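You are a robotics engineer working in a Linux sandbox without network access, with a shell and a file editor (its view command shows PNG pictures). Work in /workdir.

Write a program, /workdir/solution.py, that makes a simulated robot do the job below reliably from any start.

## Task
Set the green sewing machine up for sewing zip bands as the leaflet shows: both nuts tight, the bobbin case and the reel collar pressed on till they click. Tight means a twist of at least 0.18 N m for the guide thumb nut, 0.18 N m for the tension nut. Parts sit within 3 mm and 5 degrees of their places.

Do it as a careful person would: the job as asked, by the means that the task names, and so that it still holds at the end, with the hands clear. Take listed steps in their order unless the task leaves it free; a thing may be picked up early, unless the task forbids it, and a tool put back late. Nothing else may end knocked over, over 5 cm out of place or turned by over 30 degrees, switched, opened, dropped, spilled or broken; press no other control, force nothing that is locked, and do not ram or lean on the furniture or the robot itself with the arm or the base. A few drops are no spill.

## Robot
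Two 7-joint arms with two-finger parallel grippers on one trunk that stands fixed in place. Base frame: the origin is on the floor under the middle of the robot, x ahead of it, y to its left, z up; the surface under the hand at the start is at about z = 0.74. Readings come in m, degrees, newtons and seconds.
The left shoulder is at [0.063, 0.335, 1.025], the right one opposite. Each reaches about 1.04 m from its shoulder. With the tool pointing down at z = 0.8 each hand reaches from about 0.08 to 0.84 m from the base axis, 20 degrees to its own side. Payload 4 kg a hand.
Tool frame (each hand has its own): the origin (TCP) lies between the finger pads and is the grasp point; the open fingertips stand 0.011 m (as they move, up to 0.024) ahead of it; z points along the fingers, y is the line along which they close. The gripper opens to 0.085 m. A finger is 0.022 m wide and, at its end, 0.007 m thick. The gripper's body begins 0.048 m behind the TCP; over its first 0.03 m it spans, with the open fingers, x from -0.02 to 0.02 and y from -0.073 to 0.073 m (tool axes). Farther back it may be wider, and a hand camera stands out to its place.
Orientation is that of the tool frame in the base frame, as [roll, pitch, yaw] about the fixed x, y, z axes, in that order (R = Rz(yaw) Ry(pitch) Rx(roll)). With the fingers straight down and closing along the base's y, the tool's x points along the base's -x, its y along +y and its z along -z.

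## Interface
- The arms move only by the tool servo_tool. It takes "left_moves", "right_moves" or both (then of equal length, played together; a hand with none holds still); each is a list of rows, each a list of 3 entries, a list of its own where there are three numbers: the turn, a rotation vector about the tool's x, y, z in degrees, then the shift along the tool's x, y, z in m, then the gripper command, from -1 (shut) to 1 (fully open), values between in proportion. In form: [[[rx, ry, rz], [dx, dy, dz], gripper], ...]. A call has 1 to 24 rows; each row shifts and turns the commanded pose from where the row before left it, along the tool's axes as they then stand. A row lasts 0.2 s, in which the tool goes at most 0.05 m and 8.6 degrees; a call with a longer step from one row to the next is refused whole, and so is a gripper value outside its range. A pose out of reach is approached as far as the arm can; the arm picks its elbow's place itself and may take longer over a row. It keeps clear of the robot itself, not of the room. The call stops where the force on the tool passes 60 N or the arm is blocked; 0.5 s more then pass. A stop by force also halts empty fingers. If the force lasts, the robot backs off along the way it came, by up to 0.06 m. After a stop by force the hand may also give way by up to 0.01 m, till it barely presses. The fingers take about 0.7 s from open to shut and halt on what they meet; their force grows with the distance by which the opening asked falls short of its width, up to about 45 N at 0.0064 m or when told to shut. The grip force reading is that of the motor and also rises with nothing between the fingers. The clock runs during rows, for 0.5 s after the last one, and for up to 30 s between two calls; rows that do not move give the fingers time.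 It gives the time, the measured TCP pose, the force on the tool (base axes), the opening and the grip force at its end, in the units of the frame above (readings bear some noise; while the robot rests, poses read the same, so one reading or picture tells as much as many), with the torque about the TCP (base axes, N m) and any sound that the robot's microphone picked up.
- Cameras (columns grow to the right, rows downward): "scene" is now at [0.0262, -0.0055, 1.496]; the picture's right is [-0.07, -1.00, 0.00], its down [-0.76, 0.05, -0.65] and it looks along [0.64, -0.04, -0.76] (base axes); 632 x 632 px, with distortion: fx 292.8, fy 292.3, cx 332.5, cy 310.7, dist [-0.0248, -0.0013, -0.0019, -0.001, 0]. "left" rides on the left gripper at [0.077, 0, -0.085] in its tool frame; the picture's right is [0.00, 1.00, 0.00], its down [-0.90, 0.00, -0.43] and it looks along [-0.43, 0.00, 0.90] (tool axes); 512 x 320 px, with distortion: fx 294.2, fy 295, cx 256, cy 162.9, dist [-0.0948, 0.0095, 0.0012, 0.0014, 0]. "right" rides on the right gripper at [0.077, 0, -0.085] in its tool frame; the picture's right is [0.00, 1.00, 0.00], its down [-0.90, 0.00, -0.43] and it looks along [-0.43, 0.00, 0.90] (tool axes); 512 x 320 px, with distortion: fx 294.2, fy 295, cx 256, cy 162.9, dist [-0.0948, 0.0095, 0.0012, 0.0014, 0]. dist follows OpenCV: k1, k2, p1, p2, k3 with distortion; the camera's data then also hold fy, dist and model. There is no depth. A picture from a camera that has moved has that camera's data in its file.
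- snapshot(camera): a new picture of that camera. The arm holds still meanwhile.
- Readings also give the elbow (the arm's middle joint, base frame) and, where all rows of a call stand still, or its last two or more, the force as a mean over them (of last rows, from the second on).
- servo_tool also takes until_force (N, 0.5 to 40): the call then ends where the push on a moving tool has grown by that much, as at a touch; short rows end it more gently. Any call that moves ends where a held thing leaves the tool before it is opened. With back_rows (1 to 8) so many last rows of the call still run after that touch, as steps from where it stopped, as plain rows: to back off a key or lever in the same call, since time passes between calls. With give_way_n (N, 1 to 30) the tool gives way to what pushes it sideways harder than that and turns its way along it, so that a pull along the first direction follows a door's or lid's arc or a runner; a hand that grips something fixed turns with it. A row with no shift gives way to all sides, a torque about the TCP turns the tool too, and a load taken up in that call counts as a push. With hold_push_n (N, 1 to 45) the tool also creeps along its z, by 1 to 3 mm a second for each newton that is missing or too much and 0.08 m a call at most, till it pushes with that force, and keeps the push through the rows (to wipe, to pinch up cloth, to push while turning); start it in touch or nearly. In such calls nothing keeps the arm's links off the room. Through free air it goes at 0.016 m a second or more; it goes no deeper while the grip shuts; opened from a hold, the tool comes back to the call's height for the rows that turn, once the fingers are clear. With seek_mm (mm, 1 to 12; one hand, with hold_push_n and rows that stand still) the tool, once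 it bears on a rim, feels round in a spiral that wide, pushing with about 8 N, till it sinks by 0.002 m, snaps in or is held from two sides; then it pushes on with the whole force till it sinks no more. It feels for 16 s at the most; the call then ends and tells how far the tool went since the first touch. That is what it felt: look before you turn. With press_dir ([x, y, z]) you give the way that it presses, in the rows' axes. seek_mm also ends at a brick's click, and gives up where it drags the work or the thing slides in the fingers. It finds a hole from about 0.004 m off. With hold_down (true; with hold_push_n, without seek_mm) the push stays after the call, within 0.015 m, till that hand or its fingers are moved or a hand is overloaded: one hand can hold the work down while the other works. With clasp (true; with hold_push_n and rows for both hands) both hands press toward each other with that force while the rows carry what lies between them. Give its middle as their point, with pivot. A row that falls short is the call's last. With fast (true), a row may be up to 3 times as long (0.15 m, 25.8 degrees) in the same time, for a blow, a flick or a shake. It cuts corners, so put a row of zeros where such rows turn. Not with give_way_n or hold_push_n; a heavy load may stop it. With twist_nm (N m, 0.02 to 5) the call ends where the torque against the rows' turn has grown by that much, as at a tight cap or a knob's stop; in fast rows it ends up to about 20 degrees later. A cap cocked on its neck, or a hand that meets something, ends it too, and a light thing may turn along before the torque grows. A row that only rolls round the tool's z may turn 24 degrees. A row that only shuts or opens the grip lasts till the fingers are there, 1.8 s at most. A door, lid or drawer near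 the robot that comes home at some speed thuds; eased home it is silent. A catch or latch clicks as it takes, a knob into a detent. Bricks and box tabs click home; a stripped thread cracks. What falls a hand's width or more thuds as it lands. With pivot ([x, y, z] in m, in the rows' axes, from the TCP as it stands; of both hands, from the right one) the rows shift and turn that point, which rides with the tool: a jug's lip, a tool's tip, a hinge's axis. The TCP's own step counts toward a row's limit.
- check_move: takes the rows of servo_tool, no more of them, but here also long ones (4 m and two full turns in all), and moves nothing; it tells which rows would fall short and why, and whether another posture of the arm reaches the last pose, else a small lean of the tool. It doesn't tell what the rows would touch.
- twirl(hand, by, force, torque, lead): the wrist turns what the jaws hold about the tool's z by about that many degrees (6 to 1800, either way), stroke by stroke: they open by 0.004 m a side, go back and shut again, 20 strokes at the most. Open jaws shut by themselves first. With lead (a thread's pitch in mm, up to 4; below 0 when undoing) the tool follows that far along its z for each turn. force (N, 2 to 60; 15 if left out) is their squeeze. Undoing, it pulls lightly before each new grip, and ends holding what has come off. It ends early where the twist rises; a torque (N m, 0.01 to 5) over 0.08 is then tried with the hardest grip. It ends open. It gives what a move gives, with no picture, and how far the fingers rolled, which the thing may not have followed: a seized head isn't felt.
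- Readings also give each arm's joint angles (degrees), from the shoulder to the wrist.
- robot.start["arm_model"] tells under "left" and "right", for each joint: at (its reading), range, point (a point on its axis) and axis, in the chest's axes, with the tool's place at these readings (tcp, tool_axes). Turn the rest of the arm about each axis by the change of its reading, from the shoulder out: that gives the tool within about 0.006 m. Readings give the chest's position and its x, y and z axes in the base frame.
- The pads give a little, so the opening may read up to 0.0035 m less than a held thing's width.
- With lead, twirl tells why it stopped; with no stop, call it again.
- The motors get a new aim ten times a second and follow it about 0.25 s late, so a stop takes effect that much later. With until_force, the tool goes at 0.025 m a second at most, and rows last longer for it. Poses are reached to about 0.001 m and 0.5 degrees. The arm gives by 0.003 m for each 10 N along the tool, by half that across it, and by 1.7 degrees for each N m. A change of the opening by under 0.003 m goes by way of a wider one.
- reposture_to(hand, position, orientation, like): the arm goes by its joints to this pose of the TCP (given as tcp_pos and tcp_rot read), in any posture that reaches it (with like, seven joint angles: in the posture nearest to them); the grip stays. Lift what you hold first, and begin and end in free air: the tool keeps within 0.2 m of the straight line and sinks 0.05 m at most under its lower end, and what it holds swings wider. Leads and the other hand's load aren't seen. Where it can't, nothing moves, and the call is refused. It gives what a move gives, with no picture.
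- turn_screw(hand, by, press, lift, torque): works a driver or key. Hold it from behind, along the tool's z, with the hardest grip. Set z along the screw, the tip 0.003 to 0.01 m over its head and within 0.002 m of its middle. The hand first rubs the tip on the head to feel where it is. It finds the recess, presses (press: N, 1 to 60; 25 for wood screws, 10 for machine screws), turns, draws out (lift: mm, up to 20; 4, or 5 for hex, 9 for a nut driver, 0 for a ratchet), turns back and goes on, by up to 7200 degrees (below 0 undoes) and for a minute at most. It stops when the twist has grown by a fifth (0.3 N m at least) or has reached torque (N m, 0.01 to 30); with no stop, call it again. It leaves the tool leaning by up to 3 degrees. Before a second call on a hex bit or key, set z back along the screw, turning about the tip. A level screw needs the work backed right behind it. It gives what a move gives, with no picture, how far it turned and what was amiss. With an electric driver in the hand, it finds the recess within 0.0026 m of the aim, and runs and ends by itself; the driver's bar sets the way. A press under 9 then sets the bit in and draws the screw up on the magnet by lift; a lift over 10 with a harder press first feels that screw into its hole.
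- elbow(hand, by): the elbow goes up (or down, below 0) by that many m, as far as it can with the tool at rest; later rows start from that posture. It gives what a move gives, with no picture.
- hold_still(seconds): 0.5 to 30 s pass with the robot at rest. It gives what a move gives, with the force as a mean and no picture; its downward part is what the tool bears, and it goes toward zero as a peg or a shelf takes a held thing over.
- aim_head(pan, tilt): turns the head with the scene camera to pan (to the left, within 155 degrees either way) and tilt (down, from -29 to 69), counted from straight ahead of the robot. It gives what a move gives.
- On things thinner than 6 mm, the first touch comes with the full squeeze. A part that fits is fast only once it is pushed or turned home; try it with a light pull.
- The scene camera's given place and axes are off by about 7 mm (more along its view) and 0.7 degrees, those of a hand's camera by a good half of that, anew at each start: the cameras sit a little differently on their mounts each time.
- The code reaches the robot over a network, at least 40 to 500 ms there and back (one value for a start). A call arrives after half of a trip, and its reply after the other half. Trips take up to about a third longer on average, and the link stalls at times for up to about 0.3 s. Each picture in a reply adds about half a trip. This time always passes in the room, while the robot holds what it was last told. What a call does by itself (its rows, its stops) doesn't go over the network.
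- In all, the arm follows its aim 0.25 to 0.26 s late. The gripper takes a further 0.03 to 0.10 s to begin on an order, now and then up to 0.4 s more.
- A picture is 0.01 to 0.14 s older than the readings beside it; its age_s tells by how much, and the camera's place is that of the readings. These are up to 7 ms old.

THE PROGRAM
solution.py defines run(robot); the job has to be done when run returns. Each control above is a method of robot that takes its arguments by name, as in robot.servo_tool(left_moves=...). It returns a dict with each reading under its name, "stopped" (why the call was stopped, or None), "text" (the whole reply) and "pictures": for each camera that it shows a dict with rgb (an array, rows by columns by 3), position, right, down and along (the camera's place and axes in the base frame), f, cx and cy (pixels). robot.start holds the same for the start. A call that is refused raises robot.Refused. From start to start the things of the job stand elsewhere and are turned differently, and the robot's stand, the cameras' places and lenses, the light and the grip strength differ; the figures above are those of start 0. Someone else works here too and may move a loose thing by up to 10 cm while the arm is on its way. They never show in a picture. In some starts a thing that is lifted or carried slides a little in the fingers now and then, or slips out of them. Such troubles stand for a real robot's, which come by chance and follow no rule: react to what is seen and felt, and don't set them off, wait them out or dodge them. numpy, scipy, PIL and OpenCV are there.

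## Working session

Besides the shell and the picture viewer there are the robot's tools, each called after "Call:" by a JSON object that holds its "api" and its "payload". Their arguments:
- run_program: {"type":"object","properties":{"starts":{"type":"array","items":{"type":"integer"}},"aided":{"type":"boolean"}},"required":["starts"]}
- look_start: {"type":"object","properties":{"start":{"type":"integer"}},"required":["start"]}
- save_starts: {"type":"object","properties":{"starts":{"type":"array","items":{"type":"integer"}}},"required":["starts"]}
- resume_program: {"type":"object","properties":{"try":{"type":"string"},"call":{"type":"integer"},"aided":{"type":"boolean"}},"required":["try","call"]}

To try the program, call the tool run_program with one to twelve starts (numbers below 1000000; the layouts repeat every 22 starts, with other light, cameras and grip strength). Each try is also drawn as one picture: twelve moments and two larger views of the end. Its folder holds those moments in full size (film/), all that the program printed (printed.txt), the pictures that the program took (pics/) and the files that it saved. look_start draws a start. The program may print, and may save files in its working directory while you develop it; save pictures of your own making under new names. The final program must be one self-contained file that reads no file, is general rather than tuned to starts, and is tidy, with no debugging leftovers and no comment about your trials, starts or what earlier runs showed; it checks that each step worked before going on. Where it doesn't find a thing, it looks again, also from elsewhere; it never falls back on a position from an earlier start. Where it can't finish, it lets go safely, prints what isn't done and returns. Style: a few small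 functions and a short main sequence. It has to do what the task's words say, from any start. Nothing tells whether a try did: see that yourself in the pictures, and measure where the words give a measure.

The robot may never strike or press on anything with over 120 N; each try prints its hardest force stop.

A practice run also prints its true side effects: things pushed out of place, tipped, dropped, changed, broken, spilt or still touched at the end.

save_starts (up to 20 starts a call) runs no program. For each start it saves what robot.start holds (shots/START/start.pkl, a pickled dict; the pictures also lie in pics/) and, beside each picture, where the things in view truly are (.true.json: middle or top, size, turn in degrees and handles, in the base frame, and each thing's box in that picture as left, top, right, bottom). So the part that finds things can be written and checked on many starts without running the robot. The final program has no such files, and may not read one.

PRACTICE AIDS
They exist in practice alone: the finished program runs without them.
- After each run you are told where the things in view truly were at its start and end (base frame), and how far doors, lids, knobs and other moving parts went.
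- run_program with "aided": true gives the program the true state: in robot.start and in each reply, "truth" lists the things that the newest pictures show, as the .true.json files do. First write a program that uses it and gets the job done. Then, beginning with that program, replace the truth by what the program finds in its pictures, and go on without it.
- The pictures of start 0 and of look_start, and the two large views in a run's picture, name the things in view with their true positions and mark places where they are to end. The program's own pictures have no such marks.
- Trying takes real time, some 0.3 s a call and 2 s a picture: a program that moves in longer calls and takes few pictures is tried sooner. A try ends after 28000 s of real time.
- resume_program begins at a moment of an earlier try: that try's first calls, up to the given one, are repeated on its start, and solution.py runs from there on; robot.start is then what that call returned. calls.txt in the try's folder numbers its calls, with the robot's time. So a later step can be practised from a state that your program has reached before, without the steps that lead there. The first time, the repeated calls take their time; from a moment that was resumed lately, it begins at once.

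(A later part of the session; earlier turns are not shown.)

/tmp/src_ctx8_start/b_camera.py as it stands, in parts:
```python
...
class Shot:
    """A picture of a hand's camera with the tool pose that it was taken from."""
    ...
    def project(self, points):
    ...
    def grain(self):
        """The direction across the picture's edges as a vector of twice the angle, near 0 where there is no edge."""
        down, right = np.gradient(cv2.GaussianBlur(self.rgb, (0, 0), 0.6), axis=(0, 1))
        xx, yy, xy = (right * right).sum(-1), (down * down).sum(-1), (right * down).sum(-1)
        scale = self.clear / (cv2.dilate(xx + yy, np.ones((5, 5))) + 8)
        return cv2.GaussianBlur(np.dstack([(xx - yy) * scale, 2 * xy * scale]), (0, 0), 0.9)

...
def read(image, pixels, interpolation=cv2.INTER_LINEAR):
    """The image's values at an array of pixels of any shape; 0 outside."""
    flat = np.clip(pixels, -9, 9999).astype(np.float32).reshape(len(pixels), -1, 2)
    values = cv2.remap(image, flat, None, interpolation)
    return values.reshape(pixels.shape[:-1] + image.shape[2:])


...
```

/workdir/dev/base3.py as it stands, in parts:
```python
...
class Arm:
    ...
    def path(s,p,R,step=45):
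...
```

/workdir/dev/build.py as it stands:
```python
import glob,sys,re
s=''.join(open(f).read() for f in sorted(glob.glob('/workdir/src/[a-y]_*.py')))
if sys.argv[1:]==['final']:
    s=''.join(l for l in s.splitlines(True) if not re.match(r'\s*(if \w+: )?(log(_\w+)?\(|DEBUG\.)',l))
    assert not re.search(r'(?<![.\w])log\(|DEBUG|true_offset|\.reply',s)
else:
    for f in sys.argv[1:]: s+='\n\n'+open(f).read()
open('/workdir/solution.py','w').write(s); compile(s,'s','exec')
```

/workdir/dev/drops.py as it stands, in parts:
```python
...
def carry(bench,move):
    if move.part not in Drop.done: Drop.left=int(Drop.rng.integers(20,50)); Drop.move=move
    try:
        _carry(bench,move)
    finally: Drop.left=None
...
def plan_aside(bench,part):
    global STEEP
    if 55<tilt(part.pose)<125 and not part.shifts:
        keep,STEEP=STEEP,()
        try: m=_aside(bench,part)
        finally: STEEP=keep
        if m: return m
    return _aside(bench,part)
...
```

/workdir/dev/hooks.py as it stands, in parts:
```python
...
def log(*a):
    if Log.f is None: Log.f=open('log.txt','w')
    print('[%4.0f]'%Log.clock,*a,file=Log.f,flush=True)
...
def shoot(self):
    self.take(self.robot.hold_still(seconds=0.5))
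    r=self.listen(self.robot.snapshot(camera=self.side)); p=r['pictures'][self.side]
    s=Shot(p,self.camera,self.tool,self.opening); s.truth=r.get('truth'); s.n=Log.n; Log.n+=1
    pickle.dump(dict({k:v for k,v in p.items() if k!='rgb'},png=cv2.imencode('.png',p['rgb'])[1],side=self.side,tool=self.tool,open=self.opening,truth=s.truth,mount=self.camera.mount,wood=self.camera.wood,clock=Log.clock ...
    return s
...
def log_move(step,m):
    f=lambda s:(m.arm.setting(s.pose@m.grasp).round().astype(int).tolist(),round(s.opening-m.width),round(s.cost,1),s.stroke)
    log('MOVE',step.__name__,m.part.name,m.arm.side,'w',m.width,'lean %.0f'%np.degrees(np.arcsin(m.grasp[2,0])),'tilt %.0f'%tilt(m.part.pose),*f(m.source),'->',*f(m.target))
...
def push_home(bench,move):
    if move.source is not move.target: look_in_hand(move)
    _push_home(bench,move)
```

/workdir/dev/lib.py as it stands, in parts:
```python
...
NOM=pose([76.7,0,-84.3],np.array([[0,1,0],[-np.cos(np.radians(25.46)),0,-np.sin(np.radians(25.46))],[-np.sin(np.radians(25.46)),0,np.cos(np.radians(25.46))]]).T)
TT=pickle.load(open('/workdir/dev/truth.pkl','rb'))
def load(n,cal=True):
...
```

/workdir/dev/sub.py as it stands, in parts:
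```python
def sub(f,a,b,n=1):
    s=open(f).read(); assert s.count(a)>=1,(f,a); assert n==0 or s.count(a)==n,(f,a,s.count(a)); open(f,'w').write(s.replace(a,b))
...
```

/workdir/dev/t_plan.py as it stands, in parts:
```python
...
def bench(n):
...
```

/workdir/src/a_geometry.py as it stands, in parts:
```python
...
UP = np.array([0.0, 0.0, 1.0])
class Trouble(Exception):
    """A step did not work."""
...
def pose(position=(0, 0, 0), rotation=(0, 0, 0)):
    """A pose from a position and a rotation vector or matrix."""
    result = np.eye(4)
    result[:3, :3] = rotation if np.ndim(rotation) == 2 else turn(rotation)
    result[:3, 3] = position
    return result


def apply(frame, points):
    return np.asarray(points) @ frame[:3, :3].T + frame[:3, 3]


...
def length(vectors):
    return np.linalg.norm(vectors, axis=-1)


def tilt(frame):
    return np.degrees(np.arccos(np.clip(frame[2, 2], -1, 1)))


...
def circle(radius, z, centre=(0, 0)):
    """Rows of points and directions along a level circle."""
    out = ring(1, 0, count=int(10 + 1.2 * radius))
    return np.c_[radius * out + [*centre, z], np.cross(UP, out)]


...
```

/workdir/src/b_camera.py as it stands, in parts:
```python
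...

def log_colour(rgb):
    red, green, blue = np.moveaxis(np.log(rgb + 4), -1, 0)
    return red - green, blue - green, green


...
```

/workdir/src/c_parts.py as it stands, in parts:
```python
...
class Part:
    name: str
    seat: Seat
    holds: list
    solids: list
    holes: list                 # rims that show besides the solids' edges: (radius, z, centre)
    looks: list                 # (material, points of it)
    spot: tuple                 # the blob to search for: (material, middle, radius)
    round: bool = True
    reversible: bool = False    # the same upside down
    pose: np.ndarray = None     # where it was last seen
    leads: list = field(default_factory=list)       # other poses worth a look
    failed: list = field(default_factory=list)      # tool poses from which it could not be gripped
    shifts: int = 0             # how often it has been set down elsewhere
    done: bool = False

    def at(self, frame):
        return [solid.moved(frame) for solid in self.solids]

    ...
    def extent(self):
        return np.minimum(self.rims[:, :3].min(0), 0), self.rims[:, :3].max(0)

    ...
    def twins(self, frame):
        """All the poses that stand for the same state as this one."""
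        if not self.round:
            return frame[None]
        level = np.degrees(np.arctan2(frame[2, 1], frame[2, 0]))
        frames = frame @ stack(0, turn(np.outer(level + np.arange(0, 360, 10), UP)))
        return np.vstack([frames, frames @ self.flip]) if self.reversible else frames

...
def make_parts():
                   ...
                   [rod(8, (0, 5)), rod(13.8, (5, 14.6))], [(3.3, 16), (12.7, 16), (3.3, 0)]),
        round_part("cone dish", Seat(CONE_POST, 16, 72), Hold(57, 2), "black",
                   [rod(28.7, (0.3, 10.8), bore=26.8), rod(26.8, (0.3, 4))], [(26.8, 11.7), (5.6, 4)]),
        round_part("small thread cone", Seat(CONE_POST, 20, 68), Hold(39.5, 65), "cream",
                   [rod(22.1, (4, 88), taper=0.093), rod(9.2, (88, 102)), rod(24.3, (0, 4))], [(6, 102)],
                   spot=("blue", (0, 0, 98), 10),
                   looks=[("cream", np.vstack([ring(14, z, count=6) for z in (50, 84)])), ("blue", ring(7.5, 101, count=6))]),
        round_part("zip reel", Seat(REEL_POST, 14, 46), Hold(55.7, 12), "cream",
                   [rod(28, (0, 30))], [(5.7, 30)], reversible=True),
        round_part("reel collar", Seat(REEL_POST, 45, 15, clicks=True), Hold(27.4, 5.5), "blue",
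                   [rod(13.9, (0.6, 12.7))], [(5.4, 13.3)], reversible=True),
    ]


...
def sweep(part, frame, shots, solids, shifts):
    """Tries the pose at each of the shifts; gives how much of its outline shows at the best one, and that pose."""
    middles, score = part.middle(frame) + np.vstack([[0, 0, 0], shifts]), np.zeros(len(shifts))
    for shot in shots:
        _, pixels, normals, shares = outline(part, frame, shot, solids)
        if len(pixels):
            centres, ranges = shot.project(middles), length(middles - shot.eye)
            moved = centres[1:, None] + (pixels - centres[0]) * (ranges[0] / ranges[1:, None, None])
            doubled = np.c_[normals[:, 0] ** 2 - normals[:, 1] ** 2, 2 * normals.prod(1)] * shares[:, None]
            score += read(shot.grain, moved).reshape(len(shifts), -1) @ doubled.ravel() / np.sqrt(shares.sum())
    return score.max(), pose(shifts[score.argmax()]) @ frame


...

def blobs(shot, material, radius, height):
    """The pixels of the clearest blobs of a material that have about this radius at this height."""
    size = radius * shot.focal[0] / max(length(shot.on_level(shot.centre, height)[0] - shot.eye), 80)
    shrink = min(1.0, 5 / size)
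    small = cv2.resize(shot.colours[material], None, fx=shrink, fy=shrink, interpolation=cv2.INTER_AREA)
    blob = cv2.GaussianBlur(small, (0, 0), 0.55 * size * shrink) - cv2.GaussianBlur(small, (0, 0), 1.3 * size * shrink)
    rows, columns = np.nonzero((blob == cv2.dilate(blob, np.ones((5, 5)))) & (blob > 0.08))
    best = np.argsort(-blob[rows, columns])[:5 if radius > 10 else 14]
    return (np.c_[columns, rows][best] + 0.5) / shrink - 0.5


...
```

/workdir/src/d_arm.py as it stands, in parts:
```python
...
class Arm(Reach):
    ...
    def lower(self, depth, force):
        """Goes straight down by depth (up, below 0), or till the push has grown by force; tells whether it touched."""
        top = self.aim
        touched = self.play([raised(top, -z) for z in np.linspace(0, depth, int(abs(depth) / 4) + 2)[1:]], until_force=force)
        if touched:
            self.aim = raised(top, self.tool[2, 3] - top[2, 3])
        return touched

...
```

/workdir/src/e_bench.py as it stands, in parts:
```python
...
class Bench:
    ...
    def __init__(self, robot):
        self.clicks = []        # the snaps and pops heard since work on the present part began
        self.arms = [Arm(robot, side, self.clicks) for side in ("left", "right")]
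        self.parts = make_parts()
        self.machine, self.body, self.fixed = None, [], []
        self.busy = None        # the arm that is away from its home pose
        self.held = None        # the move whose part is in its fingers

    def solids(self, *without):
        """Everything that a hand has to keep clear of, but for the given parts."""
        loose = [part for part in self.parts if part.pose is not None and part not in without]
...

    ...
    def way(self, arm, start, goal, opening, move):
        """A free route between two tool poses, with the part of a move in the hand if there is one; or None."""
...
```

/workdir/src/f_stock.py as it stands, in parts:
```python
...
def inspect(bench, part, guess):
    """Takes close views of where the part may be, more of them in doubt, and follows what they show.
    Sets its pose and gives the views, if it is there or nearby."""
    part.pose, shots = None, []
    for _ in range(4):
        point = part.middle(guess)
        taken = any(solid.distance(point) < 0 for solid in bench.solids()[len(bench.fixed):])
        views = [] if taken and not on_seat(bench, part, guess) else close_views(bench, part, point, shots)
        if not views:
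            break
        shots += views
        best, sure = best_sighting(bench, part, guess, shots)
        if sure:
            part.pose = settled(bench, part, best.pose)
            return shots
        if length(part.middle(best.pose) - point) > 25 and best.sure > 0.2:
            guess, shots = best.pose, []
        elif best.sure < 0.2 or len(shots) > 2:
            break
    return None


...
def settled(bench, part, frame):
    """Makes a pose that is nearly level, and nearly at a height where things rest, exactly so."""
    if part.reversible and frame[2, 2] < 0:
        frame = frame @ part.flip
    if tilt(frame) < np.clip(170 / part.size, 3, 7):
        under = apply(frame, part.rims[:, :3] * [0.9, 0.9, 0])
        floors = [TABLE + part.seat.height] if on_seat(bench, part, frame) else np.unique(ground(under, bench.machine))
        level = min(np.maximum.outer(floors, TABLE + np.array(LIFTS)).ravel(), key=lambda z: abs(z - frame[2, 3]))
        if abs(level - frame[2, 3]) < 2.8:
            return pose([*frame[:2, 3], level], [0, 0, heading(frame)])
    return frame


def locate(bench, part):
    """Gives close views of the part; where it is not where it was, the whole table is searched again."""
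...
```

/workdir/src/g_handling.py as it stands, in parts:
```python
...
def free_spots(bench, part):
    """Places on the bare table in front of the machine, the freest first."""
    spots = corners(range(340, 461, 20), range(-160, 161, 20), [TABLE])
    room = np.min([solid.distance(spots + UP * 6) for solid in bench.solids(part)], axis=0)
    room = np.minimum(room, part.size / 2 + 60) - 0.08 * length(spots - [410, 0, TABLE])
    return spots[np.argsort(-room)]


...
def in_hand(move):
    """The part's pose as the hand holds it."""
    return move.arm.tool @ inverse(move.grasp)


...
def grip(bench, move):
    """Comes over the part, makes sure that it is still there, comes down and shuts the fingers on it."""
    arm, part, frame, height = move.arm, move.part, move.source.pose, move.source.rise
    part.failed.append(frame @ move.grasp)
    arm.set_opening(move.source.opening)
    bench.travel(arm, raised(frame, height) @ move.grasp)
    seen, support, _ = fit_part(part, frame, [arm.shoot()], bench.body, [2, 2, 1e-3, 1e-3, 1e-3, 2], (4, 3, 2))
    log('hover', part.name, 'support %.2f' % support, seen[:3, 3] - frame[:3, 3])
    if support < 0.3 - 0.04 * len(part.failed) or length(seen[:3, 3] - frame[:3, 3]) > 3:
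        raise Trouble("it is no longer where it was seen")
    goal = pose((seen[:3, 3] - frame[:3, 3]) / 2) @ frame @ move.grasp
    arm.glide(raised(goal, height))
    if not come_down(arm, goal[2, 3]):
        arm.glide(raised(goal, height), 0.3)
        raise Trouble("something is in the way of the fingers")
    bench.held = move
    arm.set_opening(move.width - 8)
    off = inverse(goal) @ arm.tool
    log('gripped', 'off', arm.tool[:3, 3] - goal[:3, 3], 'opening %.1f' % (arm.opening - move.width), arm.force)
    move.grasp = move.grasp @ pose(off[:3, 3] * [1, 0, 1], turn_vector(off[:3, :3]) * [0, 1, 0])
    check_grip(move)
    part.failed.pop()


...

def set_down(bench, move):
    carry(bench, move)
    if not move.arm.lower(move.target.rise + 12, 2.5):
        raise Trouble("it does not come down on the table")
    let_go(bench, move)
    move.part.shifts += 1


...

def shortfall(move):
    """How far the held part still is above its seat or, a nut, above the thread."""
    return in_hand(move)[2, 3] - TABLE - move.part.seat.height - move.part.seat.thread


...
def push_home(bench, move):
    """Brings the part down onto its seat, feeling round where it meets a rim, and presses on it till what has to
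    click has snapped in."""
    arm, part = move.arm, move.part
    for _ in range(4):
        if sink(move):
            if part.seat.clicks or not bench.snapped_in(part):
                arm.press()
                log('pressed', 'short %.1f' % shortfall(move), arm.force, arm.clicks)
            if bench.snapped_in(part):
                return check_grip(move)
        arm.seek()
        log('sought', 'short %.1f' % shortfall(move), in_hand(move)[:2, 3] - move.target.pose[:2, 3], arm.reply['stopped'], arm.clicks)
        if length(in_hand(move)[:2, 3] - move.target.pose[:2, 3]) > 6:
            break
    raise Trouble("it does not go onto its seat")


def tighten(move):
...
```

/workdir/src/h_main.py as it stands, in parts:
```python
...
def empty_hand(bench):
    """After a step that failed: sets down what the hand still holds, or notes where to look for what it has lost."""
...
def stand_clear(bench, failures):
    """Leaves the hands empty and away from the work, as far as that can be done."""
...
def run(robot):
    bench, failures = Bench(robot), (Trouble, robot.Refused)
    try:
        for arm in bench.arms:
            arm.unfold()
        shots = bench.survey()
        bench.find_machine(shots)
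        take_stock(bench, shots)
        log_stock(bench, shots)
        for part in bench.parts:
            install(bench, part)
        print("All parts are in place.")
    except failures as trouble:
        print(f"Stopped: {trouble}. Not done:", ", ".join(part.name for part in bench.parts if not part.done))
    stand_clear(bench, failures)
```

```bash
cd /workdir && cp -r src src_045 && cat dev/sub.py && cat > /tmp/e1.py <<'E'
import sys; sys.path.insert(0,'/workdir/dev')
from sub import *
sub(C,"""    reversible: bool = False    # the same upside down
""","""    reversible: bool = False    # whether it has the same shape upside down
    wound: bool = False         # whether its top face, and only that, shows rings
    sided: bool = False         # whether its way up matters and is known, though it is reversible
""")
sub(C,"if self.reversible else frames","if self.reversible and not self.sided else frames")
sub(C,"[(5.7, 30)], reversible=True)","[(5.7, 30)], reversible=True, wound=True)")
sub(C,'''def blobs(shot,''','''def shows_rings(part, frame, shot):
    """Whether the edges on the part's top face run round its axis rather than every way."""
    rows = np.vstack([circle(radius, part.extent[1][2]) for radius in np.arange(0.43, 0.9, 0.025) * part.radius])
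    pixels = shot.project(apply(frame, rows[:, :3]))
    along = shot.project(apply(frame, rows[:, :3] + rows[:, 3:])) - pixels
    normals = along[:, ::-1] * [-1, 1] / length(along)[:, None]
    return (read(shot.grain, pixels) * doubled(normals)).sum(1).mean() > 0.08


def blobs(shot,''')
sub(C,"""            doubled = np.c_[normals[:, 0] ** 2 - normals[:, 1] ** 2, 2 * normals.prod(1)] * shares[:, None]
            score += read(shot.grain, moved).reshape(len(shifts), -1) @ doubled.ravel() / np.sqrt(shares.sum())
""","""            wanted = doubled(normals) * shares[:, None]
            score += read(shot.grain, moved).reshape(len(shifts), -1) @ wanted.ravel() / np.sqrt(shares.sum())
""")
sub(B,'''def log_colour(''','''def doubled(directions):
    """Unit vectors in a picture with twice their angle, as in Shot.grain."""
    return np.c_[directions[:, 0] ** 2 - directions[:, 1] ** 2, 2 * directions.prod(1)]


def log_colour(''')
sub(F,"""    part.pose, shots = None, []
    for _ in range(4):""","""    part.pose, shots, up = None, [], guess[:3, 2] if part.sided else UP
    for _ in range(4):""")
sub(F,"""            part.pose = settled(bench, part, best.pose)
""","""            inverted = part.reversible and best.pose[:3, 2] @ up < 0
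            part.pose = settled(bench, part, best.pose @ part.flip if inverted else best.pose)
""")
sub(F,"""    if part.reversible and frame[2, 2] < 0:
        frame = frame @ part.flip
""","")
sub(G,'''def set_down(bench, move):
    carry(bench, move)
    if not move.arm.lower(move.target.rise + 12, 2.5):
        raise Trouble("it does not come down on the table")
''','''def set_down(bench, move):
    carry(bench, move)
    if not move.arm.lower(move.target.rise + 12, 2.5):
        raise Trouble("it does not come down on the table")
    if in_hand(move)[2, 3] > move.target.pose[2, 3] + 6:
        bench.uneven += move.part.at(move.target.pose)
''')
sub(G,"for solid in bench.solids(part)], axis=0)","for solid in bench.solids(part) + bench.uneven], axis=0)")
sub(E,"""        self.busy = None        # the arm that is away""","""        self.uneven = []        # places where something unseen lies on the table
        self.busy = None        # the arm that is away""")
sub(G,"length(seen[:3, 3] - frame[:3, 3]) > 3:\n        raise Trouble(\"it is no longer","length(seen[:3, 3] - frame[:3, 3]) > 2.6 + 0.4 * len(part.failed):\n        raise Trouble(\"it is no longer")
sub(G,'''def shortfall(move):''','''def take_as_upside_down(move):
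    """Counts the held part as lying the other way up from now on, so that it gets turned over."""
    flip = move.part.flip
    move.part.sided, move.grasp = True, flip @ move.grasp
    move.source, move.target = (replace(stand, pose=stand.pose @ flip) for stand in (move.source, move.target))


def shortfall(move):''')
sub(G,'''            break
    raise Trouble("it does not go onto its seat")
''','''            raise Trouble("it slides off its seat")
    if part.reversible and part.seat.clicks and shortfall(move) < part.seat.slack:
        take_as_upside_down(move)
        raise Trouble("it does not click this way up")
    raise Trouble("it does not go onto its seat")
''')
sub(G,'''    if move.source is not move.target:
        carry(bench, move)
    push_home''','''    if move.part.wound and not shows_rings(move.part, in_hand(move), move.arm.shoot()):
        take_as_upside_down(move)
        raise Trouble("it is upside down")
    if move.source is not move.target:
        carry(bench, move)
    push_home''')
sub(H,'''part.done))
    stand_clear(bench, failures)''','''part.done))
    finally:
        stand_clear(bench, failures)''')
E
python /tmp/e1.py && cat > dev/flips.py <<'E'
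# practice only: turns reel and collar over first, and forgets that
_install1=install
def install(bench,part):
    if part.name not in ('zip reel','reel collar'): return
    for _ in range(8):
        try:
            empty_hand(bench); locate(bench,part)
            if not part.sided: part.sided=True; part.pose=part.pose@part.flip
            if tilt(part.pose)<3: break
            m=plan_aside(bench,part)
            if not m: log('NO FLIP'); break
            log_move(set_down,m); grip(bench,m); set_down(bench,m)
        except Trouble as t: log('PRE TROUBLE',t)
    part.sided=False; log('FLIPPED',part.name)
    _install1(bench,part)
E
python dev/build.py dev/hooks.py dev/flips.py
```

```text
def sub(f,a,b,n=1):
    s=open(f).read(); assert s.count(a)>=1,(f,a); assert n==0 or s.count(a)==n,(f,a,s.count(a)); open(f,'w').write(s.replace(a,b))
def func(f,name,text):
    import re
    s=open(f).read(); m=re.search(r'^def %s\(.*?(?=\n\n\n|\Z)'%name,s,re.S|re.M); open(f,'w').write(s[:m.start()]+text.strip('\n')+('\n' if m.end()==len(s) else '')+s[m.end():])
A,B,C,D,E,F,G,H=('/workdir/src/%s.py'%x for x in 'a_geometry b_camera c_parts d_arm e_bench f_stock g_handling h_main'.split())
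```

Call:
{"api": "run_program", "payload": {"starts": [1,4,6,9,12,17], "aided": true}}

```text
start 1: the program ran to its end; ended at 1015 s after 457 calls; force stops 0; side effects: none; picture: runs/047_start1/film.png
truly, at the start (base frame, m): large bobbin middle [0.577, 0.365, 0.761], turned -90.0 degrees; bay cover plate middle [0.757, 0.467, 0.747], turned -114.0 degrees; zip guide middle [0.832, -0.423, 0.747], turned -130.0 degrees; tension disc middle [0.577, -0.357, 0.759], turned -90.0 degrees; tension disc middle [0.577, -0.425, 0.759], turned -90.0 degrees; tension spring middle [0.586, 0.312, 0.757], turned -109.0 degrees; cone dish middle [0.717, -0.362, 0.761], turned -90.0 degrees; small thread cone middle [0.882, -0.198, 0.791], turned -41.0 degrees; zip reel middle [0.488, 0.067, 0.755], turned -179.0 degrees; bobbin case middle [0.587, 0.253, 0.751], turned -134.0 degrees; guide thumb nut middle [0.439, -0.405, 0.748], turned 69.0 degrees; tension nut middle [0.743, 0.202, 0.751], turned -103.0 degrees; reel collar middle [0.655, 0.189, 0.756], turned -152.0 degrees
truly, at the end (base frame, m): large bobbin middle [0.577, 0.365, 0.761], turned -90.0 degrees; bay cover plate middle [0.757, 0.467, 0.747], turned -114.0 degrees; zip guide middle [0.832, -0.423, 0.747], turned -130.0 degrees; tension disc middle [0.577, -0.357, 0.759], turned -90.0 degrees; tension disc middle [0.577, -0.425, 0.759], turned -90.0 degrees; tension spring middle [0.586, 0.312, 0.757], turned -109.0 degrees; cone dish middle [0.717, -0.362, 0.761], turned -90.0 degrees; small thread cone middle [0.882, -0.198, 0.791], turned -41.0 degrees; zip reel middle [0.602, 0.192, 0.769], turned 32.0 degrees; bobbin case middle [0.439, 0.099, 0.746], turned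 16.0 degrees; guide thumb nut middle [0.439, -0.405, 0.748], turned 69.0 degrees; tension nut middle [0.743, 0.202, 0.751], turned -103.0 degrees; reel collar middle [0.602, 0.192, 0.791], turned 138.0 degrees; scrap tray middle [0.617, 0.62, 0.752], turned -90.0 degrees; seat spring middle [0.637, 0.825, 0.821], turned -90.0 degrees; parts block middle [0.647, -0.392, 0.748], turned -90.0 degrees

start 4: the program ran to its end; ended at 766 s after 317 calls; force stops 0; side effects: none; picture: runs/047_start4/film.png
truly, at the start (base frame, m): large bobbin middle [0.577, 0.365, 0.761], turned -90.0 degrees; bay cover plate middle [0.474, 0.27, 0.747], turned -41.0 degrees; zip guide middle [0.411, -0.321, 0.747], turned 132.0 degrees; tension disc middle [0.577, -0.357, 0.759], turned -90.0 degrees; tension disc middle [0.577, -0.425, 0.759], turned -90.0 degrees; tension spring middle [0.675, 0.21, 0.759], turned 167.0 degrees; cone dish middle [0.717, -0.362, 0.761], turned -90.0 degrees; small thread cone middle [0.905, -0.316, 0.791], turned -55.0 degrees; zip reel middle [0.78, 0.075, 0.755], turned 18.0 degrees; bobbin case middle [0.709, 0.43, 0.746], turned -88.0 degrees; guide thumb nut middle [0.469, -0.072, 0.748], turned 146.0 degrees; tension nut middle [0.748, 0.339, 0.756], turned 92.0 degrees; reel collar middle [0.788, 0.243, 0.746], turned -29.0 degrees; parts block middle [0.647, 0.332, 0.748], turned -90.0 degrees
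truly, at the end (base frame, m): large bobbin middle [0.577, 0.365, 0.761], turned -90.0 degrees; bay cover plate middle [0.474, 0.27, 0.747], turned -41.0 degrees; zip guide middle [0.411, -0.321, 0.747], turned 132.0 degrees; tension disc middle [0.577, -0.357, 0.759], turned -90.0 degrees; tension disc middle [0.577, -0.425, 0.759], turned -90.0 degrees; tension spring middle [0.675, 0.21, 0.759], turned 167.0 degrees; cone dish middle [0.717, -0.362, 0.761], turned -90.0 degrees; small thread cone middle [0.905, -0.316, 0.791], turned -55.0 degrees; zip reel middle [0.602, 0.192, 0.769], turned -40.0 degrees; bobbin case middle [0.709, 0.43, 0.746], turned -88.0 degrees; guide thumb nut middle [0.469, -0.072, 0.748], turned 146.0 degrees; tension nut middle [0.748, 0.339, 0.756], turned 92.0 degrees; reel collar middle [0.602, 0.192, 0.791], turned -59.0 degrees; scrap tray middle [0.617, 0.62, 0.752], turned -90.0 degrees; seat spring middle [0.637, 0.825, 0.821], turned -90.0 degrees; parts block middle [0.647, -0.392, 0.748], turned -90.0 degrees

start 6: the program ran to its end; ended at 1192 s after 450 calls; force stops 0; side effects: none; picture: runs/047_start6/film.png
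truly, at the start (base frame, m): large bobbin middle [0.568, 0.387, 0.761], turned -99.0 degrees; bay cover plate middle [0.7, 0.409, 0.754], turned 51.0 degrees; zip guide middle [0.464, -0.537, 0.747], turned -144.0 degrees; tension disc middle [0.526, -0.352, 0.759], turned -88.0 degrees; tension disc middle [0.528, -0.42, 0.759], turned -88.0 degrees; tension spring middle [0.702, 0.09, 0.749], turned 41.0 degrees; cone dish middle [0.666, -0.352, 0.761], turned -88.0 degrees; small thread cone middle [0.594, -0.534, 0.791], turned 77.0 degrees; bobbin case middle [0.602, 0.196, 0.756], turned 9.0 degrees; guide thumb nut middle [0.859, -0.125, 0.748], turned -144.0 degrees; tension nut middle [0.662, 0.178, 0.758], turned -28.0 degrees; reel collar middle [0.387, 0.11, 0.746], turned -14.0 degrees; parts block middle [0.597, -0.385, 0.748], turned -88.0 degrees
truly, at the end (base frame, m): large bobbin middle [0.568, 0.387, 0.761], turned -99.0 degrees; bay cover plate middle [0.7, 0.409, 0.754], turned 51.0 degrees; zip guide middle [0.464, -0.537, 0.747], turned -144.0 degrees; tension disc middle [0.526, -0.352, 0.759], turned -88.0 degrees; tension disc middle [0.528, -0.42, 0.759], turned -88.0 degrees; cone dish middle [0.666, -0.352, 0.761], turned -88.0 degrees; small thread cone middle [0.594, -0.534, 0.791], turned 77.0 degrees; zip reel middle [0.552, 0.192, 0.769], turned 63.0 degrees; bobbin case middle [0.361, -0.1, 0.746], turned -31.0 degrees; guide thumb nut middle [0.859, -0.125, 0.748], turned -144.0 degrees; tension nut middle [0.662, 0.178, 0.758], turned -28.0 degrees; reel collar middle [0.552, 0.192, 0.791], turned -115.0 degrees; scrap tray middle [0.567, 0.62, 0.752], turned -90.0 degrees; parts block middle [0.597, -0.385, 0.748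], turned -88.0 degrees; parts block middle [0.633, 0.344, 0.748], turned -99.0 degrees

start 9: the program ran to its end; ended at 1071 s after 425 calls; force stops 0; side effects: none; picture: runs/047_start9/film.png
truly, at the start (base frame, m): large bobbin middle [0.491, 0.424, 0.761], turned -83.0 degrees; bay cover plate middle [0.73, 0.347, 0.747], turned 92.0 degrees; tension disc middle [0.527, -0.307, 0.759], turned -90.0 degrees; tension disc middle [0.527, -0.375, 0.759], turned -90.0 degrees; tension spring middle [0.453, 0.233, 0.749], turned -108.0 degrees; cone dish middle [0.667, -0.312, 0.761], turned -90.0 degrees; small thread cone middle [0.536, -0.493, 0.791], turned 33.0 degrees; zip reel middle [0.763, 0.079, 0.755], turned -10.0 degrees; bobbin case middle [0.505, 0.305, 0.746], turned 148.0 degrees; guide thumb nut middle [0.405, -0.306, 0.748], turned -18.0 degrees; tension nut middle [0.729, 0.183, 0.748], turned -103.0 degrees; reel collar middle [0.593, 0.424, 0.754], turned 172.0 degrees
truly, at the end (base frame, m): large bobbin middle [0.491, 0.424, 0.761], turned -83.0 degrees; bay cover plate middle [0.73, 0.347, 0.747], turned 92.0 degrees; tension disc middle [0.527, -0.307, 0.759], turned -90.0 degrees; tension disc middle [0.527, -0.375, 0.759], turned -90.0 degrees; tension spring middle [0.453, 0.233, 0.749], turned -108.0 degrees; cone dish middle [0.667, -0.312, 0.761], turned -90.0 degrees; small thread cone middle [0.536, -0.493, 0.791], turned 33.0 degrees; zip reel middle [0.551, 0.242, 0.769], turned 102.0 degrees; bobbin case middle [0.505, 0.305, 0.746], turned 148.0 degrees; guide thumb nut middle [0.405, -0.306, 0.748], turned -18.0 degrees; tension nut middle [0.729, 0.183, 0.748], turned -103.0 degrees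; reel collar middle [0.552, 0.242, 0.791], turned -22.0 degrees; scrap tray middle [0.567, 0.67, 0.752], turned -90.0 degrees; parts block middle [0.564, 0.4, 0.748], turned -83.0 degrees; folded yellow t-shirt middle [0.439, -0.875, 0.771], turned -89.0 degrees; parts block middle [0.597, -0.342, 0.748], turned -90.0 degrees

start 12: the program ran to its end; ended at 973 s after 423 calls; force stops 0; side effects: none; picture: runs/047_start12/film.png
truly, at the start (base frame, m): large bobbin middle [0.527, 0.415, 0.761], turned -90.0 degrees; bay cover plate middle [0.733, 0.462, 0.752], turned 64.0 degrees; tension disc middle [0.525, -0.303, 0.759], turned -88.0 degrees; tension disc middle [0.527, -0.371, 0.759], turned -88.0 degrees; tension spring middle [0.454, 0.246, 0.749], turned 146.0 degrees; cone dish middle [0.666, -0.304, 0.761], turned -88.0 degrees; small thread cone middle [0.557, -0.486, 0.791], turned 125.0 degrees; zip reel middle [0.738, 0.269, 0.755], turned 83.0 degrees; bobbin case middle [0.602, 0.269, 0.756], turned 124.0 degrees; tension nut middle [0.353, 0.346, 0.748], turned -171.0 degrees; reel collar middle [0.543, 0.506, 0.746], turned -125.0 degrees
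truly, at the end (base frame, m): large bobbin middle [0.527, 0.415, 0.761], turned -90.0 degrees; bay cover plate middle [0.733, 0.462, 0.752], turned 64.0 degrees; tension disc middle [0.525, -0.303, 0.759], turned -88.0 degrees; tension disc middle [0.527, -0.371, 0.759], turned -88.0 degrees; tension spring middle [0.454, 0.246, 0.749], turned 146.0 degrees; cone dish middle [0.666, -0.304, 0.761], turned -88.0 degrees; small thread cone middle [0.557, -0.486, 0.791], turned 125.0 degrees; zip reel middle [0.553, 0.242, 0.769], turned -161.0 degrees; bobbin case middle [0.359, 0.1, 0.746], turned -141.0 degrees; tension nut middle [0.353, 0.346, 0.748], turned -171.0 degrees; reel collar middle [0.552, 0.242, 0.791], turned 61.0 degrees; scrap tray middle [0.567, 0.67, 0.752], turned -90.0 degrees; parts block middle [0.597, 0.382, 0.748], turned -90.0 degrees; folded yellow t-shirt middle [0.439, -0.875, 0.771], turned -89.0 degrees; parts block middle [0.596, -0.336, 0.748], turned -88.0 degrees; seat spring middle [0.587, 0.875, 0.821], turned -90.0 degrees

start 17: the program ran to its end; ended at 1267 s after 520 calls; force stops 0; side effects: none; picture: runs/047_start17/film.png
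truly, at the start (base frame, m): large bobbin middle [0.532, 0.369, 0.761], turned -88.0 degrees; bay cover plate middle [0.717, 0.405, 0.754], turned -132.0 degrees; zip guide middle [0.572, -0.467, 0.753], turned -171.0 degrees; tension disc middle [0.405, -0.436, 0.759], turned -57.0 degrees; tension disc middle [0.442, -0.493, 0.759], turned -57.0 degrees; tension spring middle [0.674, 0.262, 0.749], turned -111.0 degrees; cone dish middle [0.526, -0.365, 0.761], turned -57.0 degrees; small thread cone middle [0.793, -0.241, 0.791], turned 62.0 degrees; zip reel middle [0.753, 0.046, 0.755], turned 38.0 degrees; bobbin case middle [0.573, 0.462, 0.746], turned -175.0 degrees; guide thumb nut middle [0.522, -0.245, 0.758], turned -124.0 degrees; tension nut middle [0.631, 0.184, 0.758], turned -179.0 degrees; reel collar middle [0.624, 0.363, 0.754], turned -68.0 degrees
truly, at the end (base frame, m): large bobbin middle [0.532, 0.369, 0.761], turned -88.0 degrees; bay cover plate middle [0.717, 0.405, 0.754], turned -132.0 degrees; zip guide middle [0.572, -0.467, 0.753], turned -171.0 degrees; tension disc middle [0.405, -0.436, 0.759], turned -57.0 degrees; tension disc middle [0.442, -0.493, 0.759], turned -57.0 degrees; tension spring middle [0.674, 0.262, 0.749], turned -111.0 degrees; cone dish middle [0.526, -0.365, 0.761], turned -57.0 degrees; small thread cone middle [0.793, -0.241, 0.791], turned 62.0 degrees; zip reel middle [0.552, 0.192, 0.769], turned 104.0 degrees; bobbin case middle [0.573, 0.462, 0.746], turned -175.0 degrees; guide thumb nut middle [0.522, -0.245, 0.758], turned -124.0 degrees; tension nut middle [0.631, 0.184, 0.758], turned -179.0 degrees; reel collar middle [0.552, 0.192, 0.791], turned 156.0 degrees; parts block middle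 [0.483, -0.428, 0.748], turned -57.0 degrees; scrap tray middle [0.567, 0.62, 0.752], turned -90.0 degrees; seat spring middle [0.587, 0.825, 0.821], turned -90.0 degrees
```

```bash
cd /workdir && for n in 1 4 6 9 12 17; do echo "== $n"; grep -E "MOVE|TROUBLE|FLIP|seated|in hand" runs/047_start$n/log.txt | sed -E 's/ \[[-0-9, ]+\] [0-9]+ [0-9.]+ [0-9.]+ ->.*//; s/support.*true \(array\([^)]*\)//' | cut -c1-110; done
```

```text
== 1
[ 149] MOVE set_down zip reel left w 55.7 lean -45 tilt 180
[ 207] MOVE set_down zip reel left w 55.7 lean 45 tilt 89
[ 263] FLIPPED zip reel
[ 275] MOVE set_down reel collar left w 27.4 lean 0 tilt 0
[ 325] MOVE set_down bobbin case left w 33.5 lean 0 tilt 18
[ 374] MOVE fit zip reel left w 55.7 lean 0 tilt 0
[ 392] TROUBLE zip reel it is upside down
[ 417] MOVE set_down zip reel left w 55.7 lean 45 tilt 180
[ 469] MOVE set_down zip reel left w 55.7 lean -45 tilt 90
[ 536] MOVE fit zip reel left w 55.7 lean 0 tilt 0
[ 569] in hand zip reel shot 48 , 0, None)
[ 579] seated zip reel , 0, None)
[ 596] MOVE set_down reel collar right w 27.4 lean 45 tilt 180
[ 660] MOVE set_down reel collar right w 27.4 lean 45 tilt 90
[ 733] FLIPPED reel collar
[ 746] MOVE fit reel collar left w 27.4 lean 0 tilt 0
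[ 778] in hand reel collar shot 61 , 180, None)
[ 829] TROUBLE reel collar it does not click this way up
[ 859] MOVE set_down reel collar left w 27.4 lean -45 tilt 180
[ 912] MOVE set_down reel collar left w 27.4 lean 45 tilt 88
[ 966] MOVE fit reel collar left w 27.4 lean 0 tilt 0
[ 999] in hand reel collar shot 71 , 0, None)
[1009] seated reel collar , 0, None)
== 4
[ 162] NO FLIP
[ 162] FLIPPED zip reel
[ 176] MOVE fit zip reel left w 55.7 lean 12 tilt 0
[ 208] in hand zip reel shot 26 , 0, None)
[ 220] seated zip reel , 0, None)
[ 232] MOVE set_down reel collar left w 27.4 lean -45 tilt 180
[ 285] MOVE set_down reel collar left w 27.4 lean 45 tilt 88
[ 341] FLIPPED reel collar
[ 352] MOVE fit reel collar left w 27.4 lean 0 tilt 0
[ 388] in hand reel collar shot 39 , 179, None)
[ 443] TROUBLE reel collar it does not click this way up
[ 476] MOVE fit reel collar left w 27.4 lean 0 tilt 0
[ 508] in hand reel collar shot 45 , 180, None)
[ 563] TROUBLE reel collar it does not click this way up
[ 600] MOVE set_down reel collar left w 27.4 lean -45 tilt 180
[ 654] MOVE set_down reel collar left w 27.4 lean 45 tilt 88
[ 710] MOVE fit reel collar left w 27.4 lean 0 tilt 0
[ 748] in hand reel collar shot 55 , 0, None)
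[ 760] seated reel collar , 0, None)
== 6
[ 208] MOVE set_down zip reel right w 55.7 lean -45 tilt 180
[ 278] MOVE set_down zip reel right w 55.7 lean -45 tilt 90
[ 361] FLIPPED zip reel
[ 377] MOVE set_down bobbin case left w 33.5 lean 0 tilt 0
[ 433] MOVE fit zip reel left w 55.7 lean 0 tilt 0
[ 463] TROUBLE zip reel it is upside down
[ 498] MOVE set_down zip reel left w 55.7 lean 45 tilt 180
[ 558] MOVE set_down zip reel left w 55.7 lean -45 tilt 91
[ 635] MOVE fit zip reel left w 55.7 lean 0 tilt 0
[ 672] in hand zip reel shot 47 , 0, None)
[ 684] seated zip reel , 0, None)
[ 699] MOVE set_down reel collar left w 27.4 lean 45 tilt 180
[ 757] MOVE set_down reel collar left w 27.4 lean -45 tilt 90
[ 829] FLIPPED reel collar
[ 845] MOVE fit reel collar left w 27.4 lean 0 tilt 0
[ 880] in hand reel collar shot 60 , 180, None)
[ 958] TROUBLE reel collar it does not click this way up
[ 993] MOVE set_down reel collar left w 27.4 lean -45 tilt 180
[1061] MOVE set_down reel collar left w 27.4 lean -45 tilt 88
[1132] MOVE fit reel collar left w 27.4 lean 0 tilt 0
[1171] in hand reel collar shot 70 , 0, None)
[1184] seated reel collar , 0, None)
== 9
[ 182] MOVE set_down zip reel left w 55.7 lean -45 tilt 180
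[ 245] MOVE set_down zip reel left w 55.7 lean -45 tilt 90
[ 321] FLIPPED zip reel
[ 334] MOVE fit zip reel left w 55.7 lean 0 tilt 0
[ 363] TROUBLE zip reel it is upside down
[ 396] MOVE set_down zip reel right w 55.7 lean 45 tilt 180
[ 449] MOVE set_down zip reel right w 55.7 lean 55 tilt 90
[ 504] MOVE fit zip reel left w 55.7 lean 0 tilt 0
[ 545] in hand zip reel shot 44 , 0, None)
[ 556] seated zip reel , 0, None)
[ 568] MOVE set_down reel collar left w 27.4 lean -45 tilt 180
[ 636] MOVE set_down reel collar left w 27.4 lean -45 tilt 90
[ 716] FLIPPED reel collar
[ 730] MOVE fit reel collar left w 27.4 lean 0 tilt 0
[ 772] in hand reel collar shot 57 , 180, None)
[ 848] TROUBLE reel collar it does not click this way up
[ 886] MOVE set_down reel collar right w 27.4 lean -45 tilt 180
[ 950] MOVE set_down reel collar right w 27.4 lean -45 tilt 90
[1014] MOVE fit reel collar left w 27.4 lean 0 tilt 0
[1056] in hand reel collar shot 67 , 0, None)
[1066] seated reel collar , 0, None)
== 12
[ 150] MOVE set_down zip reel left w 55.7 lean -45 tilt 180
[ 212] MOVE set_down zip reel left w 55.7 lean -45 tilt 90
[ 286] FLIPPED zip reel
[ 309] MOVE set_down bobbin case left w 33.5 lean -6 tilt 0
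[ 362] MOVE fit zip reel left w 55.7 lean 0 tilt 0
[ 388] TROUBLE zip reel it is upside down
[ 424] MOVE set_down zip reel right w 55.7 lean 45 tilt 180
[ 481] MOVE set_down zip reel right w 55.7 lean 55 tilt 90
[ 535] MOVE fit zip reel left w 55.7 lean 0 tilt 0
[ 576] in hand zip reel shot 45 , 1, None)
[ 586] seated zip reel , 0, None)
[ 598] MOVE set_down reel collar left w 27.4 lean -45 tilt 180
[ 624] PRE TROUBLE it slipped out of the fingers
[ 649] FLIPPED reel collar
[ 662] MOVE fit reel collar left w 27.4 lean -12 tilt 0
[ 693] in hand reel collar shot 57 , 180, None)
[ 767] TROUBLE reel collar it does not click this way up
[ 801] MOVE set_down reel collar right w 27.4 lean -45 tilt 180
[ 860] MOVE set_down reel collar right w 27.4 lean -45 tilt 91
[ 921] MOVE fit reel collar left w 27.4 lean 0 tilt 0
[ 960] in hand reel collar shot 67 , 0, None)
[ 970] seated reel collar , 0, None)
== 17
[ 177] MOVE set_down zip reel left w 55.7 lean -45 tilt 180
[ 233] MOVE set_down zip reel left w 55.7 lean 45 tilt 88
[ 246] PRE TROUBLE it is no longer where it was seen
[ 262] MOVE set_down zip reel left w 55.7 lean -45 tilt 90
[ 280] PRE TROUBLE it is no longer where it was seen
[ 292] MOVE set_down zip reel left w 55.7 lean -45 tilt 91
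[ 358] FLIPPED zip reel
[ 370] MOVE fit zip reel left w 55.7 lean 0 tilt 0
[ 391] TROUBLE zip reel it is upside down
[ 419] MOVE set_down zip reel left w 55.7 lean 45 tilt 180
[ 437] TROUBLE zip reel it is no longer where it was seen
[ 456] MOVE set_down zip reel left w 55.7 lean 45 tilt 180
[ 505] MOVE set_down zip reel left w 55.7 lean -45 tilt 90
[ 573] MOVE fit zip reel left w 55.7 lean 0 tilt 0
[ 609] in hand zip reel shot 53 , 0, None)
[ 620] seated zip reel , 0, None)
[ 633] MOVE set_down reel collar left w 27.4 lean -45 tilt 180
[ 645] PRE TROUBLE it is no longer where it was seen
[ 669] MOVE set_down reel collar left w 27.4 lean -45 tilt 180
[ 730] MOVE set_down reel collar left w 27.4 lean -45 tilt 89
[ 795] FLIPPED reel collar
[ 810] MOVE fit reel collar left w 27.4 lean 0 tilt 0
[ 824] TROUBLE reel collar it is no longer where it was seen
[ 839] MOVE fit reel collar left w 27.4 lean 0 tilt 0
[ 855] TROUBLE reel collar it is no longer where it was seen
[ 868] MOVE fit reel collar left w 27.4 lean 0 tilt 0
[ 904] in hand reel collar shot 77 , 180, None)
[ 970] TROUBLE reel collar it does not click this way up
[1007] MOVE set_down reel collar left w 27.4 lean 45 tilt 180
[1071] MOVE set_down reel collar left w 27.4 lean -45 tilt 89
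[1083] TROUBLE reel collar the left arm was stopped: left hand out of reach, approached as far as the arm can
[1119] MOVE set_down reel collar left w 27.4 lean 45 tilt 90
[1134] TROUBLE reel collar it is no longer where it was seen
[1153] MOVE set_down reel collar left w 27.4 lean -45 tilt 88
[1215] MOVE fit reel collar left w 27.4 lean 0 tilt 0
[1252] in hand reel collar shot 92 , 0, None)
[1262] seated reel collar , 0, None)
```

```bash
cd /workdir && awk -F'[][]' '$2>=440 && $2<=480' runs/047_start4/log.txt | cut -c1-200; echo; grep -B3 -A2 "no longer" runs/047_start17/log.txt | grep -vE "PRINT|REACH" | cut -c1-200; grep -B2 -A2 "was stopped" runs/047_start17/log.txt | cut -c1-250 | head
```

```text
[ 443] sought short -3.1 [0.2 0.3] stopped in row 3 (left hand): it sank and bears again, or is held from two sides; the commanded pose is now the measured one []
[ 443] TROUBLE reel collar it does not click this way up
[ 443] PRINT reel collar: it does not click this way up
[ 449] heard 'thud'
[ 476] inspect reel collar [427.  24. 740.] -> (array([496.2,  90.8, 740. ]), 0, 'sure 0.78', 'shots', 42, 'true', (array([-0.2,  0.2, -0.6]), 180, None))
[ 476] MOVE fit reel collar left w 27.4 lean 0 tilt 0 [496, 91, 769, 160, 0, 0] 16 0.0 0.0 -> [602, 192, 814, 296, 0, 0] 10 0.0 0.0

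[ 233] inspect zip reel [400.  -0. 769.] -> (array([397.1,   0.4, 768.8]), 88, 'sure 0.74', 'shots', 25, 'true', (array([ 1.4, -0.4, -1.3]), 90, None))
[ 233] MOVE set_down zip reel left w 55.7 lean 45 tilt 88 [410, 23, 779, 240, -22, -38] 16 0.0 0.0 -> [407, 7, 767, 45, -32, -32] 10 1.9 0.0
[ 246] hover zip reel support 0.43 [ 3.1 -1.  -0. ]
[ 246] PRE TROUBLE it is no longer where it was seen
[ 262] inspect zip reel [397.   0. 769.] -> (array([398.5,  -1.8, 767.1]), 90, 'sure 0.66', 'shots', 28, 'true', (array([0. , 1.8, 0.8]), 90, None))
[ 262] MOVE set_down zip reel left w 55.7 lean -45 tilt 90 [412, 21, 777, 60, -22, -39] 16 17.6 0.0 -> [390, 0, 767, 0, 45, 0] 10 0.0 0.0
[ 280] hover zip reel support 0.21 [ 0.7  0.9 -0. ]
[ 280] PRE TROUBLE it is no longer where it was seen
[ 292] inspect zip reel [398.  -2. 767.] -> (array([399.2,   1.2, 768.2]), 91, 'sure 0.74', 'shots', 31, 'true', (array([-0.7, -1.2, -0.1]), 90, None))
[ 292] MOVE set_down zip reel left w 55.7 lean -45 tilt 91 [413, 24, 778, 60, -23, -40] 16 33.0 0.0 -> [390, 0, 767, 0, 45, 0] 10 0.0 0.0
--
[ 419] inspect zip reel [399.  -1. 770.] -> (array([398.6,  -3.7, 768.5]), 180, 'sure 0.69', 'shots', 40, 'true', None)
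[ 419] MOVE set_down zip reel left w 55.7 lean 45 tilt 180 [389, -2, 762, -9, 44, -7] 16 0.0 0.0 -> [396, -4, 778, 45, -32, -32] 10 1.7 0.0
[ 437] hover zip reel support 0.16 [1.5 0.3 0. ]
[ 437] TROUBLE zip reel it is no longer where it was seen
[ 456] inspect zip reel [399.  -4. 768.] -> (array([397.7,  -1.6, 771. ]), 180, 'sure 0.71', 'shots', 43, 'true', None)
[ 456] MOVE set_down zip reel left w 55.7 lean 45 tilt 180 [393, -10, 765, 62, 21, 40] 16 0.0 0.0 -> [396, -4, 778, 45, -32, -32] 10 1.7 0.0
--
[ 633] MOVE set_down reel collar left w 27.4 lean -45 tilt 180 [624, 350, 775, 260, 8, 44] 16 0.0 0.0 -> [393, -11, 766, 60, 23, 39] 10 0.0 0.0
[ 645] hover reel collar support 0.02 [-0.2 -0.1  0. ]
[ 645] PRE TROUBLE it is no longer where it was seen
[ 669] inspect reel collar [626. 363. 761.] -> (array([643.4, 301.3, 760.5]), 180, 'sure 0.73', 'shots', 60, 'true', (array([-2.4, -0.3,  0.1]), 0, None))
[ 669] MOVE set_down reel collar left w 27.4 lean -45 tilt 180 [644, 314, 774, 88, -2, -45] 16 0.0 0.0 -> [393, -11, 766, 60, 23, 39] 10 0.0 0.0
--
[ 810] MOVE fit reel collar left w 27.4 lean 0 tilt 0 [402, 1, 769, 160, 0, 0] 16 0.2 0.0 -> [552, 192, 814, 280, 0, 0] 10 0.0 0.0
[ 824] hover reel collar support 0.82 [-0.1 -3.6 -0. ]
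[ 824] TROUBLE reel collar it is no longer where it was seen
[ 839] inspect reel collar [402.   1. 740.] -> (array([404.8,  -2.2, 740. ]), 0, 'sure 0.54', 'shots', 71, 'true', (array([-1.8,  2.2, -0.6]), 180, None))
[ 839] MOVE fit reel collar left w 27.4 lean 0 tilt 0 [405, -2, 769, 20, 0, 0] 16 0.1 0.0 -> [552, 192, 814, 280, 0, 0] 10 0.0 0.0
[ 855] hover reel collar support 0.92 [-1.8  3.8 -0. ]
[ 855] TROUBLE reel collar it is no longer where it was seen
[ 868] inspect reel collar [405.  -2. 740.] -> (array([402. ,   1.4, 740. ]), 0, 'sure 0.78', 'shots', 74, 'true', (array([ 1. , -1.4, -0.6]), 180, None))
[ 868] MOVE fit reel collar left w 27.4 lean 0 tilt 0 [402, 1, 769, 70, 0, 0] 16 0.2 0.0 -> [552, 192, 814, 280, 0, 0] 10 0.0 0.0
--
[1119] inspect reel collar [400.   1. 753.] -> (array([393.2,   4.4, 759.9]), 90, 'sure 0.59', 'shots', 83, 'true', (array([ 4.7, -2.2, -5.9]), 90, None))
[1119] MOVE set_down reel collar left w 27.4 lean 45 tilt 90 [406, 28, 772, 241, -22, -39] 16 15.0 0.0 -> [394, -11, 767, 240, 23, 39] 10 2.0 0.0
[1134] hover reel collar support 0.08 [-0.  -0.1  0. ]
[1134] TROUBLE reel collar it is no longer where it was seen
[1153] inspect reel collar [393.   4. 760.] -> (array([399. ,  -0.6, 751. ]), 88, 'sure 0.57', 'shots', 86, 'true', (array([-1.2,  2.8,  2.8]), 90, None))
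[1082] REACH row 4 (row 4: joint 7 at its end (1 is at the shoulder); short by 0.0 m and 3.0 degrees) [-7.3, 118.9, -136.3, 102.8, -89.8, -105.7, 175.2] [-33.0, 14.1, 1.6, 87.5, -0.3, 78.4, 34.7] [0.4104, 0.022, 0.8151] [0.4, -0.56, 1.0602]
[1083] REACH row 1 [-7.3, 118.8, -136.1, 102.8, -89.8, -105.7, 175.2] [-33.0, 14.1, 1.6, 87.5, -0.3, 78.4, 34.7] [0.4103, 0.022, 0.8151] [0.4001, -0.56, 1.0602]
[1083] TROUBLE reel collar the left arm was stopped: left hand out of reach, approached as far as the arm can
[1083] PRINT reel collar: the left arm was stopped: left hand out of reach, approached as far as the arm can
[1090] REACH row 1 [-81.5, 39.9, -88.7, 85.8, -140.5, -92.3, 175.5] [-33.0, 14.1, 1.6, 87.5, -0.3, 78.4, 34.7] [0.4003, 0.5613, 1.0595] [0.4, -0.56, 1.0603]
[1110] REACH row 1 [15.9, 35.7, -14.3, 111.7, -22.2, 29.1, 91.8] [-33.0, 14.1, 1.6, 87.5, -0.3, 78.4, 34.7] [0.4122, 0.0446, 0.8179] [0.4001, -0.56, 1.0602]
```

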